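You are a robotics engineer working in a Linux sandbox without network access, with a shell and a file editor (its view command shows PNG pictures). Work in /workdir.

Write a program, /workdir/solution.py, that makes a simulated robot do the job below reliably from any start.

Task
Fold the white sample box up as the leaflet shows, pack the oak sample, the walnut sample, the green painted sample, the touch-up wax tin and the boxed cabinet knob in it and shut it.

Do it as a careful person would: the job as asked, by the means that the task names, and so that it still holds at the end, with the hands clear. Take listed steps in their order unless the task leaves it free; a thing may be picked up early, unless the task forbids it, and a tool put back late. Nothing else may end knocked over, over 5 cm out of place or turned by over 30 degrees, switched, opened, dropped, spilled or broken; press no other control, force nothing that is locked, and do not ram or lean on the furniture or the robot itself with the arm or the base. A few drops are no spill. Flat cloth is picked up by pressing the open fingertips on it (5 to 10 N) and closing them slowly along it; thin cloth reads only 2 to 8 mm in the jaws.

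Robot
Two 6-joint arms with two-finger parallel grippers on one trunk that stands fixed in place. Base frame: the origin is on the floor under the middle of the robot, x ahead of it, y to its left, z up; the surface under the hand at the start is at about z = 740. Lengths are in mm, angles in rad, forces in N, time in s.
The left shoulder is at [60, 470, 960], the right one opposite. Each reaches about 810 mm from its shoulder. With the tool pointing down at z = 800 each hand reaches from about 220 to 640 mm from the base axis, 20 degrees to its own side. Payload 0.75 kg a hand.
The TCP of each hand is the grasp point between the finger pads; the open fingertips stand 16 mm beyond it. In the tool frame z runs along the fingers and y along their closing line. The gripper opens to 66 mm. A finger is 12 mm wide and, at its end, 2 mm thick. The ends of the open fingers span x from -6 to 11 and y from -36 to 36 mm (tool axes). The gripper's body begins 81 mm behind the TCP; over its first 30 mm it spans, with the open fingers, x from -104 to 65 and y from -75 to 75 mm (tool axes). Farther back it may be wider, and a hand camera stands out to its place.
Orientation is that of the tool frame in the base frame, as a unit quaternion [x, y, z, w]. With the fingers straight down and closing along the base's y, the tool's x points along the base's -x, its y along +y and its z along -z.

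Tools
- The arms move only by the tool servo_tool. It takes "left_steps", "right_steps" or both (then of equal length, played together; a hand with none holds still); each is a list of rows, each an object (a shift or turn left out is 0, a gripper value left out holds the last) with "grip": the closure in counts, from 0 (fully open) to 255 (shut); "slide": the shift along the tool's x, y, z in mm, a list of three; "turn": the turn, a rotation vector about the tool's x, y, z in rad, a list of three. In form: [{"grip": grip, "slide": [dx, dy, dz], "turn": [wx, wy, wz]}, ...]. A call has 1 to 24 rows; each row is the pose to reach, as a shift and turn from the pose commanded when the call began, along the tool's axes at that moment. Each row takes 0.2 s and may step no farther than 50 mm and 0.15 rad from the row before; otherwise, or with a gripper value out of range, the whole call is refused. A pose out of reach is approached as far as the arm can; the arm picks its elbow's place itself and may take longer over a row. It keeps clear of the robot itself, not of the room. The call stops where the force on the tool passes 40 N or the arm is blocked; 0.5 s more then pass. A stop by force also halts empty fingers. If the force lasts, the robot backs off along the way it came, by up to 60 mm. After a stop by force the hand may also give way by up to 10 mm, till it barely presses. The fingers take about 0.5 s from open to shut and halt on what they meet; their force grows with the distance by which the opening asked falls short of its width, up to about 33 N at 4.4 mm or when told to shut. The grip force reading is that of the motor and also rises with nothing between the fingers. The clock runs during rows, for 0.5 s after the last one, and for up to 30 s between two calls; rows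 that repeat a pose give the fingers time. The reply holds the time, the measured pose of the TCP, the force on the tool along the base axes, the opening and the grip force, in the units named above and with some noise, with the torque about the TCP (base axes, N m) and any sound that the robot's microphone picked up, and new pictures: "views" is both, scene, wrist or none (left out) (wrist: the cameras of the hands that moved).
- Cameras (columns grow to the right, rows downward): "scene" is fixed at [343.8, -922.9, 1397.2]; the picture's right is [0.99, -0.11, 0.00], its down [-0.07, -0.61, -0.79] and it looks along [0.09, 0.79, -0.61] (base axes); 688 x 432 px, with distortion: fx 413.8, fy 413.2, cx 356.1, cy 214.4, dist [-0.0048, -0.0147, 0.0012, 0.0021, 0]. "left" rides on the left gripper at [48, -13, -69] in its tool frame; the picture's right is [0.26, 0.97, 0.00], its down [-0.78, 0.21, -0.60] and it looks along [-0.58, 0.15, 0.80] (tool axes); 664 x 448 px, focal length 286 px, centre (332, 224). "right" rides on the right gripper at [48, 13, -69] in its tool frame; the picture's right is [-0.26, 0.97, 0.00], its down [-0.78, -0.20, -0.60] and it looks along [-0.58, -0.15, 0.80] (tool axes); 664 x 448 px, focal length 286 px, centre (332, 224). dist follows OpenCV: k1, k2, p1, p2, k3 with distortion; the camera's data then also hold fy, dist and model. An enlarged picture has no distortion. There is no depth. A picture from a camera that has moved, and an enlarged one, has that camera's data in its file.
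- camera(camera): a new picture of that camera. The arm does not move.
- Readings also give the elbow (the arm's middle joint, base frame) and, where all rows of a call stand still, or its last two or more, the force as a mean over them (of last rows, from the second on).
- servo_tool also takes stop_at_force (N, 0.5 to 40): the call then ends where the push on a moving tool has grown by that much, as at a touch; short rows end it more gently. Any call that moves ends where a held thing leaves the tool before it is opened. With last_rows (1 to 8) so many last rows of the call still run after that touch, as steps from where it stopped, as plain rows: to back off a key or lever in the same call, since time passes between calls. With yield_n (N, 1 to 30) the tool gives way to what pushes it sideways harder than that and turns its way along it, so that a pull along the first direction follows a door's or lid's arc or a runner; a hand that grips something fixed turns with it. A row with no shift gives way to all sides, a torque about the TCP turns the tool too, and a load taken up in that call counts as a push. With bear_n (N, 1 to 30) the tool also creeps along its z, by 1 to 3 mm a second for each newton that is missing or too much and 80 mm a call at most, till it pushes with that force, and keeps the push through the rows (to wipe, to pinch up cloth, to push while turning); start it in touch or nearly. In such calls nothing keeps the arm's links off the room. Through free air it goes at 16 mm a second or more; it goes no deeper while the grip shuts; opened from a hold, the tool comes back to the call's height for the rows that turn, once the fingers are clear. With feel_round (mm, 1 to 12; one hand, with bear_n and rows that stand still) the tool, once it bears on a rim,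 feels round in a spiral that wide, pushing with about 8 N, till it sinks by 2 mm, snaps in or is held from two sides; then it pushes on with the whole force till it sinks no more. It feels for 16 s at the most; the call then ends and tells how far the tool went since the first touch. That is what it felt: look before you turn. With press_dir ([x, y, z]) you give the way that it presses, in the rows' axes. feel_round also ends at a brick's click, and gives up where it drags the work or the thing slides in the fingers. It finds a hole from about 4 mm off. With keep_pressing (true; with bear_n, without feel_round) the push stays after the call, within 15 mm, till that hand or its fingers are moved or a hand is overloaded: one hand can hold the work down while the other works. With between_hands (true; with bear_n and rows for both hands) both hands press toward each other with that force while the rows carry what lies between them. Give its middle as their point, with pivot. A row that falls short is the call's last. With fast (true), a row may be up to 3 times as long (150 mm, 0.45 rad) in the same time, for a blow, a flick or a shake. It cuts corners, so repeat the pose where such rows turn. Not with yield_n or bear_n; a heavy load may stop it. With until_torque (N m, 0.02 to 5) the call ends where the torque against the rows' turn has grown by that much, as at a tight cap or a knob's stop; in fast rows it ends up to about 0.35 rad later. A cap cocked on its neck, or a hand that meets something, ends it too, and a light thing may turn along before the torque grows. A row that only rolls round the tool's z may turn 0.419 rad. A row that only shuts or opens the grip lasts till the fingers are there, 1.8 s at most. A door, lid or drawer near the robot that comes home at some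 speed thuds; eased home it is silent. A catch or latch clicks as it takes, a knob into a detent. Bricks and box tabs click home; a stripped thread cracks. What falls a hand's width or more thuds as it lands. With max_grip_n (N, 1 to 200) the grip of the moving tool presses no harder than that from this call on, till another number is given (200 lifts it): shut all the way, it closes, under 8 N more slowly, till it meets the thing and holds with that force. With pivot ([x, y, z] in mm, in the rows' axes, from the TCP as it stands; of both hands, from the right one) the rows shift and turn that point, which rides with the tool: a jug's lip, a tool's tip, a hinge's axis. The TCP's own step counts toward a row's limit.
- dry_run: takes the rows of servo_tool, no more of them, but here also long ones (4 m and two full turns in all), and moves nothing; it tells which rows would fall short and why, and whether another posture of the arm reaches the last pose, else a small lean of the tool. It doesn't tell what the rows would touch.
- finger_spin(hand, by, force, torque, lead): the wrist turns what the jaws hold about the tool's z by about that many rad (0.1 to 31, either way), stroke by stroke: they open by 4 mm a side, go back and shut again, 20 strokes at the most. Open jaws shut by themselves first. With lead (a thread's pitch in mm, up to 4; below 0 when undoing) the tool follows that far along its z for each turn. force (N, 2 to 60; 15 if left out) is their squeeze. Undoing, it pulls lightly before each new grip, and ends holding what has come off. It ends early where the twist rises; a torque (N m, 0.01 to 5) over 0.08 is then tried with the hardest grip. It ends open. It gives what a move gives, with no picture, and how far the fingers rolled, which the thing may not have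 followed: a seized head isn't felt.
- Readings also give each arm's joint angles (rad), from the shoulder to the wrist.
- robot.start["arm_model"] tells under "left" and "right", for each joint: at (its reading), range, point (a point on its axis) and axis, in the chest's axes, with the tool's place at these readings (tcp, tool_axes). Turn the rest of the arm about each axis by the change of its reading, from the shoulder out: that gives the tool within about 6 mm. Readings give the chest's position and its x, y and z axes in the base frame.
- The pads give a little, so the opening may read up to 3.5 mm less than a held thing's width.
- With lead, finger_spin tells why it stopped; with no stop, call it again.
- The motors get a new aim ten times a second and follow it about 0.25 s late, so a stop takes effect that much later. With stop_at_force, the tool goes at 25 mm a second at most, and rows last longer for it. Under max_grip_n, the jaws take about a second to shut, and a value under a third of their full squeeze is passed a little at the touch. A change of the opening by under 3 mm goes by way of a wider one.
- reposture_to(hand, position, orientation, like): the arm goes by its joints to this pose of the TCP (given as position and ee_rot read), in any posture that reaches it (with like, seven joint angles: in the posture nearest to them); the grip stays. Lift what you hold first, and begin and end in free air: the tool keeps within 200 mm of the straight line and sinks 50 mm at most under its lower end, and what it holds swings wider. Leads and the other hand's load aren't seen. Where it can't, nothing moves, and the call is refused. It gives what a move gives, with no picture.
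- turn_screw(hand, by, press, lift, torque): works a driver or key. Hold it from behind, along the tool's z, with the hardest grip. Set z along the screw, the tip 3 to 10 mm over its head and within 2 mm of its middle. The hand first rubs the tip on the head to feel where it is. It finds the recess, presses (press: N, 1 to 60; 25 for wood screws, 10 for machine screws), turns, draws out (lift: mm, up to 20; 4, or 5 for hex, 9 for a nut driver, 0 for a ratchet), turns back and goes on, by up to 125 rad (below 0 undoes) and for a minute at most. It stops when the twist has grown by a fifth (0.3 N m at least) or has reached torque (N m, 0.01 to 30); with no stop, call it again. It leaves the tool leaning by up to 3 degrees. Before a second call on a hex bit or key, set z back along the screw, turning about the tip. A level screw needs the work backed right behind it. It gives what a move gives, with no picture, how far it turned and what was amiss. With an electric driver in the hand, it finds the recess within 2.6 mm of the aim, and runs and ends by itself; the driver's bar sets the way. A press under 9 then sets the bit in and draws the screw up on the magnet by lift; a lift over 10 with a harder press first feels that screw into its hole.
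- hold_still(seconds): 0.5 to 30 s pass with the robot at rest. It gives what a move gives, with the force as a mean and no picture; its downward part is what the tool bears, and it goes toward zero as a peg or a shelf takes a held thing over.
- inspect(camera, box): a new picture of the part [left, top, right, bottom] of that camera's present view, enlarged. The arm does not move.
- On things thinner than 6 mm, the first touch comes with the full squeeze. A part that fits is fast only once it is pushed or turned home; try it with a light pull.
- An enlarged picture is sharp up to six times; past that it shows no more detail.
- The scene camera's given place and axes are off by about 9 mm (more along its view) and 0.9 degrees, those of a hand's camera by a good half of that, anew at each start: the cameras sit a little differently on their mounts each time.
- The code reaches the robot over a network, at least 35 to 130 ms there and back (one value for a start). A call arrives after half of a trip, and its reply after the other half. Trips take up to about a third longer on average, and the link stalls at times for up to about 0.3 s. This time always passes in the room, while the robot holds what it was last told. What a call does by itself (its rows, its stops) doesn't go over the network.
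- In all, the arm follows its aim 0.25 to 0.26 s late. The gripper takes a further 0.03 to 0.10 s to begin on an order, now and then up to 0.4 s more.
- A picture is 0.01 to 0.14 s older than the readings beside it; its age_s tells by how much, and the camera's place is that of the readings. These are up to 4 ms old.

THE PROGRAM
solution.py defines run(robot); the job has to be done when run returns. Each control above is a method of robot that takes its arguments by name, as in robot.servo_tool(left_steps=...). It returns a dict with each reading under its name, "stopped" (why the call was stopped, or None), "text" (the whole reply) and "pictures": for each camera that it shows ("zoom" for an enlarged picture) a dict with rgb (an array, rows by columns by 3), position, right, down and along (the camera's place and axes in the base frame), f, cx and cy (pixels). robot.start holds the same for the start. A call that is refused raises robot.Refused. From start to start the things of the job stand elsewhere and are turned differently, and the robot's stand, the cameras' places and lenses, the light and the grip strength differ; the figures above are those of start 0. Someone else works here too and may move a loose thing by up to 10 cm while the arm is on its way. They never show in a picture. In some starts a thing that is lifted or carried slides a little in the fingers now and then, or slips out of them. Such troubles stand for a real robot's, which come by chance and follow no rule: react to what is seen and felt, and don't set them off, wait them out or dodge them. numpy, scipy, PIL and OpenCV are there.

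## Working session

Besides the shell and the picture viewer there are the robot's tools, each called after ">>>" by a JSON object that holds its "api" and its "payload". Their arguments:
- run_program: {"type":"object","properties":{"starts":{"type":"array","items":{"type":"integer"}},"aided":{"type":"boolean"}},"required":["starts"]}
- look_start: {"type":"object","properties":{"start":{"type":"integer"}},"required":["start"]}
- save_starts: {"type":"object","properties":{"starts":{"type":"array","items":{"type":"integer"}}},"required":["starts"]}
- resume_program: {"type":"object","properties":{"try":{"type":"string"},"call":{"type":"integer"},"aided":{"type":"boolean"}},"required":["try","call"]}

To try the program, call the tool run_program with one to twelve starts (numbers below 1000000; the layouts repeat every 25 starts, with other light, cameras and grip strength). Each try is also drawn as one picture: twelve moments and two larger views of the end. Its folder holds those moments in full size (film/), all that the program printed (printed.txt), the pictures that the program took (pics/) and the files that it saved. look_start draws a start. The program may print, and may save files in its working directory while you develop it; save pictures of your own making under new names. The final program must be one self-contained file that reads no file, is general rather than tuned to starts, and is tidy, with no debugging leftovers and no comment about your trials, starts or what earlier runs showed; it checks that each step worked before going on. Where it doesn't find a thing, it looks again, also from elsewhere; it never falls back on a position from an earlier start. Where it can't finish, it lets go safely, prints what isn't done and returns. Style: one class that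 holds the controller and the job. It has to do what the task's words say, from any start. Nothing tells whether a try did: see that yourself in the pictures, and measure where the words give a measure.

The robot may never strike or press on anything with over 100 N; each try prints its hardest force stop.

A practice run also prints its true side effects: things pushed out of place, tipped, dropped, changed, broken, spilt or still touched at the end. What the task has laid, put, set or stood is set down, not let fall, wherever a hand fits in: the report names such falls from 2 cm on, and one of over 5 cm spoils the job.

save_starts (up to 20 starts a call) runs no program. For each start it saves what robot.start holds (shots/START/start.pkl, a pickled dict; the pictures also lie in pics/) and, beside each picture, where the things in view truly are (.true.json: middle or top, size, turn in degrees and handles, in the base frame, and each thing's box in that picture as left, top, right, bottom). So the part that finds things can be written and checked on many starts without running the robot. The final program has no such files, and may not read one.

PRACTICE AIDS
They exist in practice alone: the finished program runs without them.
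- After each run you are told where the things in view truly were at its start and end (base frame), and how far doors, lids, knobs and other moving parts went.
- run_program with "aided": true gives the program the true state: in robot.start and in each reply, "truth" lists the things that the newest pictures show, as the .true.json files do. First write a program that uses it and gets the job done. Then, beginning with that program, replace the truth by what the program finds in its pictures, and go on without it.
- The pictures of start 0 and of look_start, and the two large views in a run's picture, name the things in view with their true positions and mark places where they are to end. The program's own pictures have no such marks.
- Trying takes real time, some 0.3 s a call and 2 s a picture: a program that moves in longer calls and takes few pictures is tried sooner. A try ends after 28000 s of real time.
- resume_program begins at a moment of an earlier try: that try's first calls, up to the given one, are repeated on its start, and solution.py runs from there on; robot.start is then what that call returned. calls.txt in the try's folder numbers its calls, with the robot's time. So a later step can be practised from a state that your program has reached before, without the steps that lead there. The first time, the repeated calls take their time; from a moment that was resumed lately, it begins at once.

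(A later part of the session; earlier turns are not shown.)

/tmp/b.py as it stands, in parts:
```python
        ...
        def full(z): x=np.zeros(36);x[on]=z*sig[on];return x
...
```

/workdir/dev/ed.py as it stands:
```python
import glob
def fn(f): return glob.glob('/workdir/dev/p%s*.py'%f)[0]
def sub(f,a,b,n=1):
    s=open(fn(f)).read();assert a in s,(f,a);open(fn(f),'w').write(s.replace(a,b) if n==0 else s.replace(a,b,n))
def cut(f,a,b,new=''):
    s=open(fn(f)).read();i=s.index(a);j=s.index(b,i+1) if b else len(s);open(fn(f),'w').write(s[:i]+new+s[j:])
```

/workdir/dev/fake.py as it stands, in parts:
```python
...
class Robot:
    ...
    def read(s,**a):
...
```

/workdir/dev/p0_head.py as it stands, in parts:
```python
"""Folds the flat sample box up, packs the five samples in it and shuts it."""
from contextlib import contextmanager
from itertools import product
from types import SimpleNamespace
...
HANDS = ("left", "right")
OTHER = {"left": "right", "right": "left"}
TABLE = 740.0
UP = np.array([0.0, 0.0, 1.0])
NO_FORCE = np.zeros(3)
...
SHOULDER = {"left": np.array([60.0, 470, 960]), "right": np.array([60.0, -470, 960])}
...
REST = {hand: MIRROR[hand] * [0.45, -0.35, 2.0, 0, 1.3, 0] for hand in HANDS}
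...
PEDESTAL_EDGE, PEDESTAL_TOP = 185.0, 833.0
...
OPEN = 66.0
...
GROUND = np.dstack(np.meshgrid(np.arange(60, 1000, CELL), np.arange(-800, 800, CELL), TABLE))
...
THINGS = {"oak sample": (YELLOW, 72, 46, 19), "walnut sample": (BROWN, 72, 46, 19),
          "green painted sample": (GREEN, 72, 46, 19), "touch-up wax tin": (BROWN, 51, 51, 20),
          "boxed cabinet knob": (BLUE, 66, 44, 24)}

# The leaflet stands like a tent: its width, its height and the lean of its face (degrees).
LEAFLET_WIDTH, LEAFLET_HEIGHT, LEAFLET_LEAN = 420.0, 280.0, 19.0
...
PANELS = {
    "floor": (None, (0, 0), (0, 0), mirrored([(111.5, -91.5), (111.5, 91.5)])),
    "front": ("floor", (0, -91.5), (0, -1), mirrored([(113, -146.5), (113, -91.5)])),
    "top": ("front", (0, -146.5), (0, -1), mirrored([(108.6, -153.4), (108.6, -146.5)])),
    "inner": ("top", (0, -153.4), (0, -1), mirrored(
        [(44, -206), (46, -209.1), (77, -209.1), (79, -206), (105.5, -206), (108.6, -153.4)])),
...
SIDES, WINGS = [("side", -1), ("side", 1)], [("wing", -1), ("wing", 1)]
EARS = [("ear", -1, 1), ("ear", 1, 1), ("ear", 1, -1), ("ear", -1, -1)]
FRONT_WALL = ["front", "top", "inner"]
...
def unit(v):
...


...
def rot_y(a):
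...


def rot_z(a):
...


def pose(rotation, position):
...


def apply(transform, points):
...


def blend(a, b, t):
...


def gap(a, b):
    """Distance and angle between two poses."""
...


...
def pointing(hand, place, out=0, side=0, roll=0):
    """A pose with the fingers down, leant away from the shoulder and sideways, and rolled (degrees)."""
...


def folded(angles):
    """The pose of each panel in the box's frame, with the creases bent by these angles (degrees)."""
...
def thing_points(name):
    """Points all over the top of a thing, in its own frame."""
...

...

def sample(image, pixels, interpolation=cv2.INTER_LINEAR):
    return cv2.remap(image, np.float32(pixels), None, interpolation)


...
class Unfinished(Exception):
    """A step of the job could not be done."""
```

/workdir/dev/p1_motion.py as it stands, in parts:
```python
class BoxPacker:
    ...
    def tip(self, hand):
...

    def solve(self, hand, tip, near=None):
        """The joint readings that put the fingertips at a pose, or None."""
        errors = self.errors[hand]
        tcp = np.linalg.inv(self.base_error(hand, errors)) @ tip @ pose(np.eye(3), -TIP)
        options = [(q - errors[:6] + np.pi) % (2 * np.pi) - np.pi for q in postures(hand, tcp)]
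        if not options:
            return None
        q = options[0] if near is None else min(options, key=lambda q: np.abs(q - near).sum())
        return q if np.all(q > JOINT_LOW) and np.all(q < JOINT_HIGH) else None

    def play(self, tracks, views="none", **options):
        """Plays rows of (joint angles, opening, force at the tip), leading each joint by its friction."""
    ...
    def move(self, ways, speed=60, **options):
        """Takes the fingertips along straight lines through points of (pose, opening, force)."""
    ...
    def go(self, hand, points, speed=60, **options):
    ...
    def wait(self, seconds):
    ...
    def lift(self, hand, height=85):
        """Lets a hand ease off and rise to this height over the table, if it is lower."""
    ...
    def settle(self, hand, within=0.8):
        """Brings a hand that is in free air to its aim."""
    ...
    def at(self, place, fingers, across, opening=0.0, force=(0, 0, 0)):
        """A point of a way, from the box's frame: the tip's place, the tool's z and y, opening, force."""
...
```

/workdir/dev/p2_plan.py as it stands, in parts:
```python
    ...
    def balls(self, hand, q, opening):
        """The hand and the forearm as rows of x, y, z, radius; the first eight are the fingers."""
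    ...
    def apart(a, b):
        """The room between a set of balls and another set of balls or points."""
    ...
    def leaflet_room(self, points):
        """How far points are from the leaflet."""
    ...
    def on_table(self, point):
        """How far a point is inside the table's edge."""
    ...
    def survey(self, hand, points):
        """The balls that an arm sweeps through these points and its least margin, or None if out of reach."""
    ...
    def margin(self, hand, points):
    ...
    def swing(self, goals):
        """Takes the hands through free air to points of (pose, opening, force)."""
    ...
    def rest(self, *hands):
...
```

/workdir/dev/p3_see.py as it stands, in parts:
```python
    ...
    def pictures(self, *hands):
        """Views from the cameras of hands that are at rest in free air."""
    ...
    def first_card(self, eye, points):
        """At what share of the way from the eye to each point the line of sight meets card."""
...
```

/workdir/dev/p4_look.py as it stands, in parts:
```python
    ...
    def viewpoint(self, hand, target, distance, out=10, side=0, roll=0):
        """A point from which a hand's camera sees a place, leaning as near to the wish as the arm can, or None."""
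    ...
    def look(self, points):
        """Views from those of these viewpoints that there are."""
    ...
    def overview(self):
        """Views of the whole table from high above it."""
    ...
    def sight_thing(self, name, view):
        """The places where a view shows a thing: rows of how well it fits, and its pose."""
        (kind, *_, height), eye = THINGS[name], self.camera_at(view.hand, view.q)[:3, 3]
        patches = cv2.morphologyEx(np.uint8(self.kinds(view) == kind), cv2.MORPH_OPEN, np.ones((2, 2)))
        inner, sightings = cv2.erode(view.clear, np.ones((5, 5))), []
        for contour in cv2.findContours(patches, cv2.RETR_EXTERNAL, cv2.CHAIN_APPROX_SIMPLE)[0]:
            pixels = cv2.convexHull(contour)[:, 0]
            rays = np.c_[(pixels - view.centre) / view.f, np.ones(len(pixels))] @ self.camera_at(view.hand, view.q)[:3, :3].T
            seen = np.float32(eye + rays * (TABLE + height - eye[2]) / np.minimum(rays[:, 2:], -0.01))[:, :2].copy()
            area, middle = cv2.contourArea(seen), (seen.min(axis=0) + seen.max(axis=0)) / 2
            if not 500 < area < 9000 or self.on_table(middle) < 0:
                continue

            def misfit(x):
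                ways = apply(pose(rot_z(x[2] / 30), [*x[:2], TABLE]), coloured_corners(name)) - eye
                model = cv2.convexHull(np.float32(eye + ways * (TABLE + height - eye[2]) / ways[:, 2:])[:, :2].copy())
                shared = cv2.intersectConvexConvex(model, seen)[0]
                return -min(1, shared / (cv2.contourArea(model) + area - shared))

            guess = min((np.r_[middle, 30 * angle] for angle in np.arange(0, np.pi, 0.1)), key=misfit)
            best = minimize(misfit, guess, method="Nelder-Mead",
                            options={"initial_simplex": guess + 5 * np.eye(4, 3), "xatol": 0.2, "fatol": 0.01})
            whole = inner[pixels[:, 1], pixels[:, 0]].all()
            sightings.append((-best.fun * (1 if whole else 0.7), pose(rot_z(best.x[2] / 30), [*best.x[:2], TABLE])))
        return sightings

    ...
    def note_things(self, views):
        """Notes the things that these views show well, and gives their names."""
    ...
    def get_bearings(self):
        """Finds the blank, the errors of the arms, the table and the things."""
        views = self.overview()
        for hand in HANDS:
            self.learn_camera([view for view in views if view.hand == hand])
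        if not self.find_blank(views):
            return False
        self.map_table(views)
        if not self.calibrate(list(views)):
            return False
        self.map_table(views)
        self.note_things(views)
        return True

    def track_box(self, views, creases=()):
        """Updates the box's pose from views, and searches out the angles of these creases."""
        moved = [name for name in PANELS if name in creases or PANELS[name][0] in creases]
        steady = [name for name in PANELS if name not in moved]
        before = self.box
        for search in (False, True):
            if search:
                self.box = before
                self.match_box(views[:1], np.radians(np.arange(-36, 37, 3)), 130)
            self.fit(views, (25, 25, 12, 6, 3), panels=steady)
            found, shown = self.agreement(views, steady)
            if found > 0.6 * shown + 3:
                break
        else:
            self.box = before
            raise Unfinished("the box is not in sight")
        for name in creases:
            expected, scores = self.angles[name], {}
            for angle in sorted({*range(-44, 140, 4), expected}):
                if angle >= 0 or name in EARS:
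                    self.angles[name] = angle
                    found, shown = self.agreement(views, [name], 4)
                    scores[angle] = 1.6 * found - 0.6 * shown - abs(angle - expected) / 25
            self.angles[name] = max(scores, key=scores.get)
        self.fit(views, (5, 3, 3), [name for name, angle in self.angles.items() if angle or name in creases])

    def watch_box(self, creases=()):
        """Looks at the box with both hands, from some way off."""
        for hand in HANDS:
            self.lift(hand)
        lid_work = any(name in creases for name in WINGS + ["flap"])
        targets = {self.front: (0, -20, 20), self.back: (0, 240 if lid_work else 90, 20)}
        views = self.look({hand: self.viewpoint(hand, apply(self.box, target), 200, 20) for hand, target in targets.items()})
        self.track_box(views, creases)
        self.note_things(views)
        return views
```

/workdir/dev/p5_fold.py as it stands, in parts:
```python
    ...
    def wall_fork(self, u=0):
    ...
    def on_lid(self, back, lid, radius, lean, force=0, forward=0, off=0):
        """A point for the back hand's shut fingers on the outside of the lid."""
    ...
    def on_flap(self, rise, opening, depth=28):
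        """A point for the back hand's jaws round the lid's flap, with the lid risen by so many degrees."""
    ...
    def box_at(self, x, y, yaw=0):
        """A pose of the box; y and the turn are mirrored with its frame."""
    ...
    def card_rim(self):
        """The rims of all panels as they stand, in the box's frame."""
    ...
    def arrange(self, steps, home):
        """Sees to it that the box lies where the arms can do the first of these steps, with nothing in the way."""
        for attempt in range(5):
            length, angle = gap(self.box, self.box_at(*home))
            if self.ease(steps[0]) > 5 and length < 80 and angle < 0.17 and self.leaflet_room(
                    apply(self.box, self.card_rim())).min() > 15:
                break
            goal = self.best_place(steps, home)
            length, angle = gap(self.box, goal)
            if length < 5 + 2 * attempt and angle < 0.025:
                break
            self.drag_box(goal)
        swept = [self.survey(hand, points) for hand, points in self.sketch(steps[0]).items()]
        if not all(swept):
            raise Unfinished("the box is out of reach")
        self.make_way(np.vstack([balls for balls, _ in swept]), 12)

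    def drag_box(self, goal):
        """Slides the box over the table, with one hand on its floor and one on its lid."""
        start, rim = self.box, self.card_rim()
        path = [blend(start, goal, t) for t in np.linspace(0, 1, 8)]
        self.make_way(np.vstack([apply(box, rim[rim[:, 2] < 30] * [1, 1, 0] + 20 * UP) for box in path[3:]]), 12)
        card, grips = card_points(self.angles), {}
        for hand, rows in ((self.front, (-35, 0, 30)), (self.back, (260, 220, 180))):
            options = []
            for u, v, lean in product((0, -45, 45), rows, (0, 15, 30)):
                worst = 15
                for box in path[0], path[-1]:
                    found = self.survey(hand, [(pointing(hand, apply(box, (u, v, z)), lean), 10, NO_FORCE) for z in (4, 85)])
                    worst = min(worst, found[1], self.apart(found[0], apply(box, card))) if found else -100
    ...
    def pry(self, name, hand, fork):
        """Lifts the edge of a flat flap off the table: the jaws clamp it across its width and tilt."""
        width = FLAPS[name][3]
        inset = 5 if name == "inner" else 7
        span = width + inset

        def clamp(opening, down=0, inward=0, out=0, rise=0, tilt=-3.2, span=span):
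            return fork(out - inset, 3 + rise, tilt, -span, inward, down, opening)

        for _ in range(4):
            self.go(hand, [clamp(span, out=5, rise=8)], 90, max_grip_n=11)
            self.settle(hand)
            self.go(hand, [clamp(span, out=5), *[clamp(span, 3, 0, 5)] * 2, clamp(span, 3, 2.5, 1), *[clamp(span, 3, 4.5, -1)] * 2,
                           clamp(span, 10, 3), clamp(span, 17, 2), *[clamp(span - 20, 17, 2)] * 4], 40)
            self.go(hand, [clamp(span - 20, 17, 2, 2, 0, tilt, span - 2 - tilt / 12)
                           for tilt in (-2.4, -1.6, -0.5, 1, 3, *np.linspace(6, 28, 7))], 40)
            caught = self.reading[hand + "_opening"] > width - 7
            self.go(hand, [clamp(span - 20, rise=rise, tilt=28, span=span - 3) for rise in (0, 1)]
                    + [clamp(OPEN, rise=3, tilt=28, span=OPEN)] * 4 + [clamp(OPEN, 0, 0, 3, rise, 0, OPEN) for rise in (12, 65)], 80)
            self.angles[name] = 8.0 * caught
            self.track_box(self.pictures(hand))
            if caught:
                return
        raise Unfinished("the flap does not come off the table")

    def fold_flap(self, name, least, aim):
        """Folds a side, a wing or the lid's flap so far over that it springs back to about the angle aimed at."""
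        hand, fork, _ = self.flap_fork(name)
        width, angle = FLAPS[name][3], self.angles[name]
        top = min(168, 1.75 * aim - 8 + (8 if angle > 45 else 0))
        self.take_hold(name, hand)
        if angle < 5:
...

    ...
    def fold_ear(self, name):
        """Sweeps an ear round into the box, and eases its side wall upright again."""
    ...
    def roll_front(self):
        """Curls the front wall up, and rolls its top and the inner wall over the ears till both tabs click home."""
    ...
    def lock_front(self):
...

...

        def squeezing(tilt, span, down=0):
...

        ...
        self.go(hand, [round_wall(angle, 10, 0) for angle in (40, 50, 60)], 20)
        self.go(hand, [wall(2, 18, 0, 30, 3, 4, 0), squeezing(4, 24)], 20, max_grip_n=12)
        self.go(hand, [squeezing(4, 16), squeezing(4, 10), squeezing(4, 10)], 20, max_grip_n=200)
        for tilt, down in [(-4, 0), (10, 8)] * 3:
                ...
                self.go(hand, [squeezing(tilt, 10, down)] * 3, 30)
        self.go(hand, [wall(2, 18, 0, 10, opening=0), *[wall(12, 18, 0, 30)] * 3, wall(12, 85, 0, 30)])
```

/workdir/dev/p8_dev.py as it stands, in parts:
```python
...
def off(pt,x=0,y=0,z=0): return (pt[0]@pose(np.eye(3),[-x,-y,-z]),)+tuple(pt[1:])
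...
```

View /tmp/m.png

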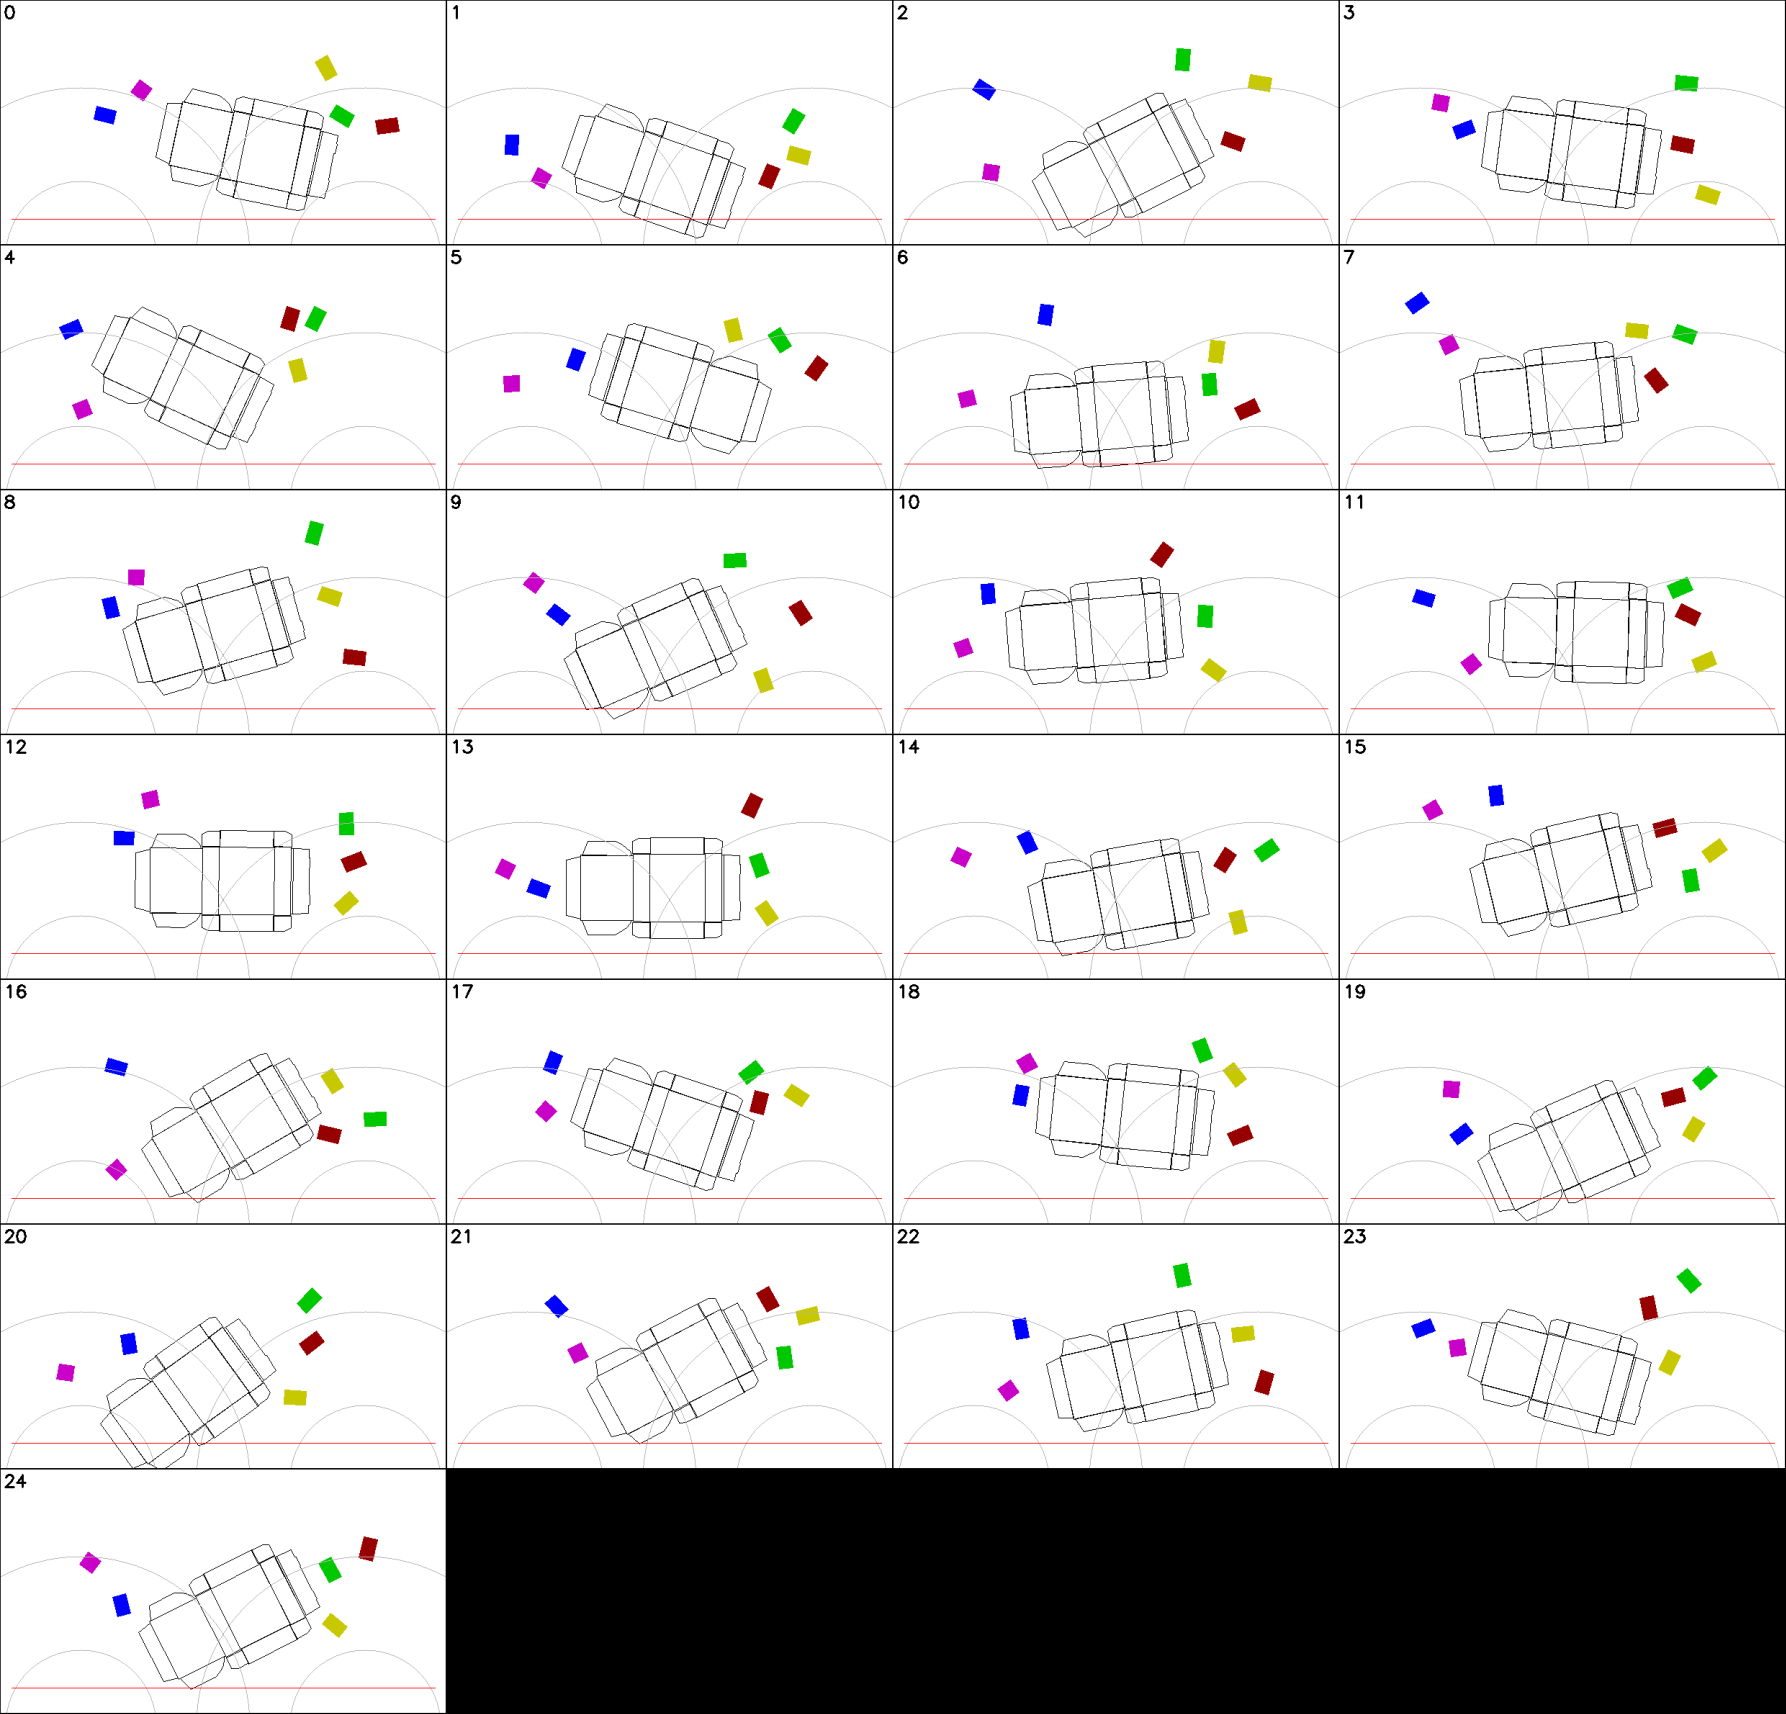

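```bash
cd /workdir/dev; cat > p6_job.py <<'E'

    # ------------------------------------------------------------------ handling the things

    def hand_for(self, name):
        return min(HANDS, key=lambda hand: np.linalg.norm(self.things[name][:3, 3] - SHOULDER[hand]))

    def other_things(self, name):
        return np.vstack([[(0, 0, 0)]] + [apply(place, thing_points(other))
                                          for other, place in self.things.items() if other != name])

    def find_thing(self, name):
        """Looks for a thing where it should be, from several sides, and then all over the table."""
        if name in self.things:
            near, target = self.hand_for(name), self.things[name][:3, 3]
            for hand, *manner in ((near, 150, 5), (near, 210, 15, 15, 40), (OTHER[near], 170, 15), (near, 210, 15, -15, -40)):
                if name in self.note_things(self.look({hand: self.viewpoint(hand, target, *manner)})):
                    return
        if name not in self.note_things(self.overview()):
            raise Unfinished(f"the {name} is not in sight")

    def free_place(self, name, keep_off, dragged=False):
        """A place on the table for a thing, in easy reach and away from these points and from all else."""
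        start, places = self.things[name][:3, 3], GROUND[::3, ::3].reshape(-1, 3)
        places = places[np.abs(np.linalg.norm((places - SHOULDER[self.hand_for(name)])[:, :2], axis=1) - 395) < 125]
        others = np.vstack([self.other_things(name), apply(self.box, self.card_rim())])

        def distance(places, points):
            return cdist(places[:, :2], points[:, :2]).min(axis=1)

        rooms = [distance(places, others) - 65, distance(places, keep_off) - 60, self.leaflet_room(places) - 90,
                 [self.on_table(place) - 60 for place in places], places[:, 0] - PEDESTAL_EDGE - 100]
        if dragged:
            rooms += [2 * distance(start + t * (places - start), others) - 70 for t in np.linspace(0.2, 0.9, 8)]
        return places[np.argmax(np.minimum(np.min(rooms, axis=0), 10) - 0.03 * np.linalg.norm(places - start, axis=1))]

    def fetch(self, name, keep_off):
        """Draws a thing that the jaws cannot take to a free place, with the fingertips pressed on its top."""
        self.find_thing(name)
        hand, start, height = self.hand_for(name), self.things[name], THINGS[name][3]
        way = self.free_place(name, keep_off, True) - start[:3, 3]

        def on_top(lean, t, z, down=0, along=0):
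            place = start[:3, 3] + t * way + (height + z + lean / 12) * UP
            return pointing(hand, place, lean), 16, along * unit(way) - down * UP

        lean = max(range(0, 66, 5), key=lambda lean: min(
            self.margin(hand, [on_top(lean, t, z) for t, z in ((0, 50), (0, 0), (1, 0))]), 12) - lean / 100)
        self.swing({hand: on_top(lean, 0, 50)})
        self.go(hand, [on_top(lean, 0, 10), on_top(lean, 0, 0), on_top(lean, 0, 0, 4), on_top(lean, 0.05, 0, 4, 2),
                       on_top(lean, 1, 0, 4, 2), on_top(lean, 1, 0), on_top(lean, 1, 50)], 50)
        self.things[name] = pose(start[:3, :3], start[:3, 3] + way)
        self.find_thing(name)

    def plan_carry(self, name, goals, rise):
        """A grip that suits both ends, the thing's pose for that grip and the best of these goals; or None."""
        hand, obstacles, width, options = self.hand_for(name), self.obstacles(name), THINGS[name][2], []

        def rated(places, manner, opening):
            for place in places:
                found = self.survey(hand, [gripping(place, manner, z, opening) for z in (0, rise)])
                worth = min(found[1], 3 * self.apart(found[0], obstacles) + 15, 15) if found else 0
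                if worth > 0:
                    yield worth, place

        for manner in product((0, 10, 20, 30, 38), (0, 180)):
            ends = product(rated(alike(name, self.things[name]), manner, width + 14), rated(goals, manner, width + 6))
            options += [(a + b - manner[0] / 6 - manner[1] / 90 - 2 * gap(start, goal)[1], manner, start, goal)
                        for (a, start), (b, goal) in ends]
        for _, manner, start, goal in sorted(options, key=lambda option: -option[0]):
            way = [gripping(blend(start, goal, t), manner, rise) for t in np.linspace(0, 1, 9)]
            if self.margin(hand, [hovering(start, manner)] + way) > 0:
                return manner, start, goal
        return None

    def carry(self, name, plan, rise):
        """Picks a thing up and sets it down as planned, unless a last look shows that it has gone from its place."""
        hand, width, (manner, expected, goal) = self.hand_for(name), THINGS[name][2], plan
        self.swing({hand: hovering(expected, manner)})
        if name not in self.note_things(self.pictures(hand)):
            self.find_thing(name)
            self.swing({hand: hovering(expected, manner)})
        start = min(alike(name, self.things[name]), key=lambda place: gap(place, expected)[1])
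        if np.any(np.greater(gap(start, expected), (15, 0.2))):
            return
        self.go(hand, [gripping(start, manner, 26, width + 14)], 100)
        self.settle(hand, 1.5)
        self.go(hand, [gripping(start, manner, 0, width + 14)] + [gripping(start, manner)] * 5, max_grip_n=20)
        place = start
        try:
            if abs(self.jaws(hand) - width) < 7:
                self.go(hand, [gripping(start, manner, rise)], 100)
                self.go(hand, [gripping(blend(start, goal, t), manner, rise) for t in (0.5, 1, 1)], 200)
                place = goal
                self.go(hand, [gripping(goal, manner, 28)], 100)
                self.settle(hand, 1.5)
        except Unfinished:
            if self.jaws(hand) < 10:
                self.things[name] = pose(start[:3, :3], [*self.tip(hand)[:2, 3], TABLE])
                raise
            self.lift(hand, rise)
            self.go(hand, [gripping(place, manner, rise)], 100)
        self.things[name] = place
        opening = min(OPEN, max(width, self.jaws(hand)) + 6)
        self.go(hand, [gripping(place, manner, -1)] * 2 + [gripping(place, manner, z, opening) for z in (-1, -1, -1, 25)])
        self.lift(hand)
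        self.find_thing(name)

    def move_thing(self, name, goals, rise, keep_off):
        """Carries a thing to one of these poses, or else draws it to where it can be taken."""
        if np.abs(self.aim[OTHER[self.hand_for(name)]] - REST[OTHER[self.hand_for(name)]]).max() > 0.1:
            self.rest(OTHER[self.hand_for(name)])
        plan = self.plan_carry(name, goals, rise)
        if plan:
            self.carry(name, plan, rise)
        else:
            self.fetch(name, keep_off)

    def make_way(self, balls):
        """Sets those things aside that are in the way of these balls."""
        work = apply(self.box_at(*FOLDING_PLACE), list(product(range(-190, 191, 20), range(-300, 391, 15), [0])))
        keep_off = np.vstack([work, balls[balls[:, 2] - balls[:, 3] < TABLE + 40, :3]])

        def in_the_way(name):
            return self.apart(balls, apply(self.things[name], thing_points(name))) < 10

        def set_aside(name):
            place = self.free_place(name, keep_off)
            self.move_thing(name, [pose(rot_z(k * np.pi / 4), place) for k in range(8)],
                            CARRY_HEIGHT if any(self.angles.values()) else 36, keep_off)
            return not in_the_way(name)

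        for name in self.nearest_first(self.things):
            if in_the_way(name):
                self.attempt(f"setting the {name} aside", lambda: set_aside(name), 5)

    def nearest_first(self, names):
        return sorted(names, key=lambda name: np.linalg.norm(self.things[name][:3, 3] - SHOULDER[self.hand_for(name)]))

    def packed(self, name):
        points = apply(np.linalg.inv(self.box) @ self.things[name], thing_points(name))
        return np.all(np.abs(points[:, :2] + [0, 3]) < [113, 85])

    def spot_for(self, name, u, v, along):
        """The pose in the box, near a planned one, that leaves most room for a thing and the fingers beside it."""
        half = np.array(THINGS[name][1:3]) / 2
        frame = rot_z(np.arctan2(along[1], along[0]))[:2, :2]
        spots = np.array(list(product(range(-90, 91, 2), range(-60, 61, 2))))
        others = apply(np.linalg.inv(self.box), self.other_things(name))[:, :2]
        beside = (np.abs((spots[:, None] - others) @ frame) - half - [3, 7]).max(axis=2).min(axis=1)
        walls = ([108, 82] - np.abs(spots - [0, 6]) - np.abs(frame @ (half + [8, 24]))).min(axis=1)
        spot = spots[np.argmax(np.minimum(beside, 4) + np.minimum(walls, 0) / 2 - 0.6 * np.linalg.norm(spots - [u, v], axis=1) ** 0.7)]
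        way = self.box[:2, :2] @ along
        return pose(rot_z(np.arctan2(way[1], way[0])), apply(self.box, [*spot, 3]))

    def stow(self, name):
        """Sets a thing down in the box."""
        if not self.packed(name):
            size = THINGS[name][1:]
            slot = SLOTS[size][sum(self.packed(other) for other in THINGS if THINGS[other][1:] == size)]
            self.move_thing(name, alike(name, self.spot_for(name, *slot)), CARRY_HEIGHT, apply(self.box, self.card_rim()))
        return self.packed(name)

    def pack(self):
        """Packs all things, and then counts them in the box."""
        for name in THINGS:
            if name not in self.things:
                self.find_thing(name)
        self.arrange(["lid"], PACKING_PLACE)
        for name in self.nearest_first(THINGS):
            self.attempt(f"packing the {name}", lambda: self.stow(name), 7)
        for name in THINGS.keys() - self.watch_box():
            self.find_thing(name)
        return all(map(self.packed, THINGS))

    # ------------------------------------------------------------------ shutting

    def raise_lid(self):
        """One hand holds the front wall; the other lifts the lid by its flap and then pushes it upright from below."""
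        front, back, wall = self.front, self.back, self.wall_fork()
        risen, bent = self.angles["back"], self.angles["lid"]
        self.swing({front: wall(12, 85, 0, 30), **({back: self.on_flap(0, 36, 95)} if risen < 15 else {})})
        self.go(front, [wall(12, 30, 0, 30), *[wall(2, 30, 0, 10, opening=0)] * 4, wall(2, 30, 0, 10, 0, 10, 0)],
                max_grip_n=200)
        if risen < 15:
            self.go(back, [self.on_flap(0, 36)] + [self.on_flap(0, 0)] * 5, max_grip_n=12)
            self.go(back, [self.on_flap(rise, 0) for rise in np.linspace(0, 60, 6)], 100)
            self.wait(3)
            held = self.jaws(back) > 1
            self.go(back, [self.on_flap(42, 0), self.on_flap(25, 0), *[self.on_flap(25, 36)] * 2, self.on_flap(25, 36, 73)], 100)
            if not held:
                raise Unfinished("the lid's flap is not in the jaws")
            self.angles["back"] = risen = 25
        if risen < 40:
            self.swing({back: self.on_lid(risen, bent, 260, 30)})
            way = [self.on_lid(5, 0, 205, 50), self.on_lid(5, 0, 150, 50), self.on_lid(12, 0, 135, 65),
                   self.on_lid(22, 0, 135, 78), self.on_lid(30, 10, 145, 78, 1)]
        else:
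            self.swing({back: self.on_lid(risen, bent, 145, 70, off=35)})
            way = []
        bent = max(bent, 10)
        self.go(back, way + [self.on_lid(angle, bent, 145, 78, 1) for angle in np.linspace(max(risen, 45), 98 - bent, 4)], 100)
        self.go(front, [wall(2, 30, 0, 10, opening=0), *[wall(12, 30, 0, 30)] * 2, wall(12, 65, 0, 30),
                        wall(50, 70, -30, 0), wall(20, 35, -50, 0), wall(6, 30, -50, 0)], 100)
        self.go(back, [self.on_lid(90, angle, 155, 84 - angle / 2, 1.5) for angle in np.linspace(bent + 5, 68, 5)], 80)
        self.wait(3)

    def tuck_flap(self):
        """One hand bends the flap back behind the front wall while the other brings the lid down."""
        front, back, wall = self.front, self.back, self.wall_fork()

        def against(lid, flap, depth=34, force=0, off=0):
            place = apply(folded({"back": 90, "lid": lid, "flap": flap})["flap"], (0, 319.7 + depth, -off))
            push = force * unit([0, 91.5, 50] - place)
            return wall(-91.5 - place[1], place[2], -62, 0, push[1], -push[2])

        self.go(back, [self.on_lid(90, 60, 110, 50, 1.5), self.on_lid(90, 60, 55, 45, 3)], 80)
        self.go(front, [wall(50, 60, -55, 0), against(60, 63, off=25)], 100)
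        self.settle(front)
        self.move({front: [against(60, 63), against(61, 70, 34, 1), against(63, 80, 34, 2), against(65, 92, 34, 3.5),
                           against(67, 102, 34, 4.5), against(72, 102, 34, 4.5), against(76, 101, 32, 4.5),
                           against(77, 95, 28, 2), against(77, 90, 28, off=25)],
                   back: [self.on_lid(90, lid, 55, 45, force, forward) for lid, force, forward in (
                       (60, 3, 0), (61, 3, 0), (63, 3, 0.5), (65, 3, 1.5), (67, 3, 2), (72, 3, 2), (76, 3, 2),
                       (78, 4, 0), (84, 6, 0))]}, 40)
        self.go(front, [wall(10, 100, -40, 0), wall(-25, 110, -30, 0)])

    def shut(self):
        """Shuts the lid with its wings and its flap inside, presses it flush, and sees that it stays so."""
        wall = self.wall_fork()
        if self.angles["back"] + self.angles["lid"] < 165:
            if self.angles["back"] < 15:
                self.arrange(["lid"], PACKING_PLACE)
            self.raise_lid()
            self.tuck_flap()
        else:
            self.swing({self.front: wall(-25, 125, -30, 0)})
        self.go(self.front, [wall(-25, 62, -30, 0, 0, 2), wall(-25, 58, -30, 0, 0, 2)])
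        self.wait(5)
        self.angles.update(dict.fromkeys(["back", "lid", "flap"], 90))
        for hand in self.back, self.front:
            self.lift(hand, 140)
        self.wait(5)
        self.watch_box(["back", "lid"])
        return self.angles["back"] + self.angles["lid"] > 177

    # ------------------------------------------------------------------ the job

    def let_go(self):
        """Opens the jaws a little and takes the hands straight up."""
        for hand in HANDS:
            with suppress(Unfinished):
                self.play({hand: [(self.aim[hand], min(OPEN, self.jaws(hand) + 12), NO_FORCE)] * 3})
                self.lift(hand, 110)

    def attempt(self, what, step, tries=4, creases=()):
        """Repeats a step till it tells that it has worked, with a fresh look after any trouble."""
        trouble = None
        for _ in range(tries):
            try:
                if trouble:
                    self.watch_box(creases)
                trouble = None
                if step():
                    return
            except Unfinished as error:
                trouble = error
                self.let_go()
        raise Unfinished(f"{what} did not work" + (f": {trouble}" if trouble else ""))

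    def fold(self, steps, home):
        """Does the first of these folds."""
        self.arrange(steps, home)
        if steps[0] == "inner":
            return self.roll_front()
        return self.fold_ear(steps[0]) if steps[0] in EARS else self.fold_flap(steps[0])

    def stages(self):
        """The job as rows of what is done, the step that does it, its tries, and the creases that it bends."""
        yield "finding the blank", self.get_bearings, 2, ()
        for steps, home in (SIDES + EARS + ["inner"], FOLDING_PLACE), (WINGS + ["flap"], LID_PLACE):
            for index, name in enumerate(steps):
                yield (f"folding {title(name)}", partial(self.fold, steps[index:], home), 5,
                       FRONT_WALL if name == "inner" else [name])
        yield "packing the things", self.pack, 3, ()
        yield "shutting the lid", self.shut, 5, ["back", "lid"]

    def run(self):
        stages = list(self.stages())
        try:
            while stages:
                self.attempt(*stages[0])
                del stages[0]
            print("The box is folded up, packed and shut.")
        except Unfinished as trouble:
            print(f"Stopped, as {trouble}. Not done: {', '.join(stage[0] for stage in stages)}.")
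            self.let_go()
        with suppress(Unfinished):
            self.rest(*HANDS)
E
python3 - <<'E'
exec(open('/workdir/dev/ed.py').read())
sub(0,'from contextlib import contextmanager\n','from contextlib import contextmanager, suppress\nfrom functools import partial\n')
sub(0,'''# The leaflet stands''','''# Where things of each size go in the box: u, v and the way of their length.
SLOTS = {(72, 46, 19): [(58, -26, (0, 1)), (0, -26, (0, 1)), (-58, -26, (0, 1))],
         (66, 44, 24): [(26, 46, (1, 0))], (51, 51, 20): [(-52, 46, (0, 1))]}
CARRY_HEIGHT = 72.0

# Where both arms reach the box well: for its walls, for its lid's flaps, and to pack and shut it.
FOLDING_PLACE, LID_PLACE, PACKING_PLACE = (420, -35), (420, -160), (390, -35)

# The leaflet stands''')
sub(0,'''def sample(image''','''def alike(name, place):
    """The poses in which a thing looks the same as in this one."""
    if THINGS[name][1] == THINGS[name][2]:
        return [pose(rot_z(k * np.pi / 6), place[:3, 3]) for k in range(12)]
    return [place, place @ pose(rot_z(np.pi), 0)]


def gripping(place, manner, rise=0, opening=0):
    """A point for jaws round a thing, pitched along its length and rolled as the manner says (degrees)."""
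    pitch, roll = np.radians(manner)
    return place @ pose(rot_y(np.pi - pitch) @ rot_z(roll), [7 * pitch, 0, 5.5 + rise]), opening, NO_FORCE


def hovering(place, manner):
    """A point before a grip, from which the hand's camera sees the whole thing."""
    return gripping(place, manner, 15)[0] @ pose(np.eye(3), [20, 0, -85]), OPEN, NO_FORCE


def title(name):
    if name in FRONT_WALL + ["flap"]:
        return "the lid's flap" if name == "flap" else "the front wall"
    end = "" if name not in EARS else "back " if name[2] > 0 else "front "
    return f"the {'far' if name[1] > 0 else 'near'} {end}{name[0]}"


def sample(image''')
sub(1,'''    def solve(self''','''    def jaws(self, hand):
        return self.reading[hand + "_opening"]

    def solve(self''')
sub(5,'self.reading[hand + "_opening"] > width - 7','self.jaws(hand) > width - 7')
sub(5,'for balls, _ in swept]), 12)','for balls, _ in swept]))')
sub(5,'''        self.make_way(np.vstack([apply(box, rim[rim[:, 2] < 30] * [1, 1, 0] + 20 * UP) for box in path[3:]]), 12)''',
'''        swept = np.vstack([apply(box, rim[rim[:, 2] < 30] * [1, 1, 0] + 20 * UP) for box in path[2:]])
        self.make_way(np.c_[swept, np.full(len(swept), 5)])''')
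sub(5,'def fold_flap(self, name, least, aim):','def fold_flap(self, name):')
sub(5,'''so far over that it springs back to about the angle aimed at."""
''','''so far over that it springs back to about the angle aimed at."""
        least, aim = (52, 62) if name == "flap" else (84, 95)
''')
sub(5,'squeezing(4, 24)], 20,','squeezing(4, 24)], 30,');sub(5,'squeezing(4, 10)], 20,','squeezing(4, 10)], 30,')
sub(5,'[wall(2, 18, 0, 10, opening=0), *[wall(12, 18, 0, 30)] * 3, wall(12, 85, 0, 30)]','[wall(1, 18, 3, 10, opening=0), *[wall(1, 18, 3, 10, opening=40)] * 3, wall(1, 85, 0, 10, opening=40)]')
sub(4,'''        moved = [name for name in PANELS if name in creases or PANELS[name][0] in creases]
        steady = [name for name in PANELS if name not in moved]
        before = self.box
''','''        before, steady = self.box, ["floor"]
        steady += (name for name, panel in PANELS.items() if panel[0] in steady and name not in creases)
''')
sub(4,'''        self.note_things(views)
        return views
''','''        return self.note_things(views)
''')
sub(4,'from some way off."""','from some way off; gives the names of the things seen."""')
sub(4,'''            whole = inner[pixels[:, 1], pixels[:, 0]].all()
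            sightings.append((-best.fun * (1 if whole else 0.7), pose(rot_z(best.x[2] / 30), [*best.x[:2], TABLE])))
''','''            place = pose(rot_z(best.x[2] / 30), [*best.x[:2], TABLE])
            whole = (inner[pixels[:, 1], pixels[:, 0]].all()
                     and self.first_card(eye, apply(place, thing_points(name) * [1.1, 1.1, 1])).min() > 1)
            sightings.append((-best.fun * (1 if whole else 0.7), place))
''')
E
ls ../shots/13 ../shots/13/pics; python3 -c "
import json,glob
for f in glob.glob('/workdir/shots/13/pics/*.true.json'):
    d=json.load(open(f));print(f,[t['name'] for t in (d if isinstance(d,list) else d['things'])])
"
```

```text
../shots/13:
pics
start.pkl

../shots/13/pics:
000_left.json
000_left.png
000_left.true.json
000_right.json
000_right.png
000_right.true.json
000_scene.json
000_scene.png
000_scene.true.json
/workdir/shots/13/pics/000_scene.true.json ['white sample box', 'oak sample', 'white sample box inside', 'walnut sample', 'green painted sample', 'touch-up wax tin', 'boxed cabinet knob', 'white sample box left front ear', 'white sample box front wall', 'white sample box wall top', 'white sample box lid', 'white sample box inner wall', 'white sample box left lid wing', 'white sample box left side', 'white sample box back wall', 'white sample box lid flap']
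/workdir/shots/13/pics/000_right.true.json ['white sample box', 'oak sample', 'white sample box inside', 'walnut sample', 'green painted sample', 'touch-up wax tin', 'boxed cabinet knob', 'white sample box left front ear', 'white sample box front wall', 'white sample box wall top', 'white sample box lid', 'white sample box inner wall', 'white sample box left lid wing', 'white sample box left side', 'white sample box back wall', 'white sample box lid flap']
/workdir/shots/13/pics/000_left.true.json ['white sample box', 'oak sample', 'white sample box inside', 'walnut sample', 'green painted sample', 'touch-up wax tin', 'boxed cabinet knob', 'white sample box left front ear', 'white sample box front wall', 'white sample box wall top', 'white sample box lid', 'white sample box inner wall', 'white sample box left lid wing', 'white sample box left side', 'white sample box back wall', 'white sample box lid flap']
```

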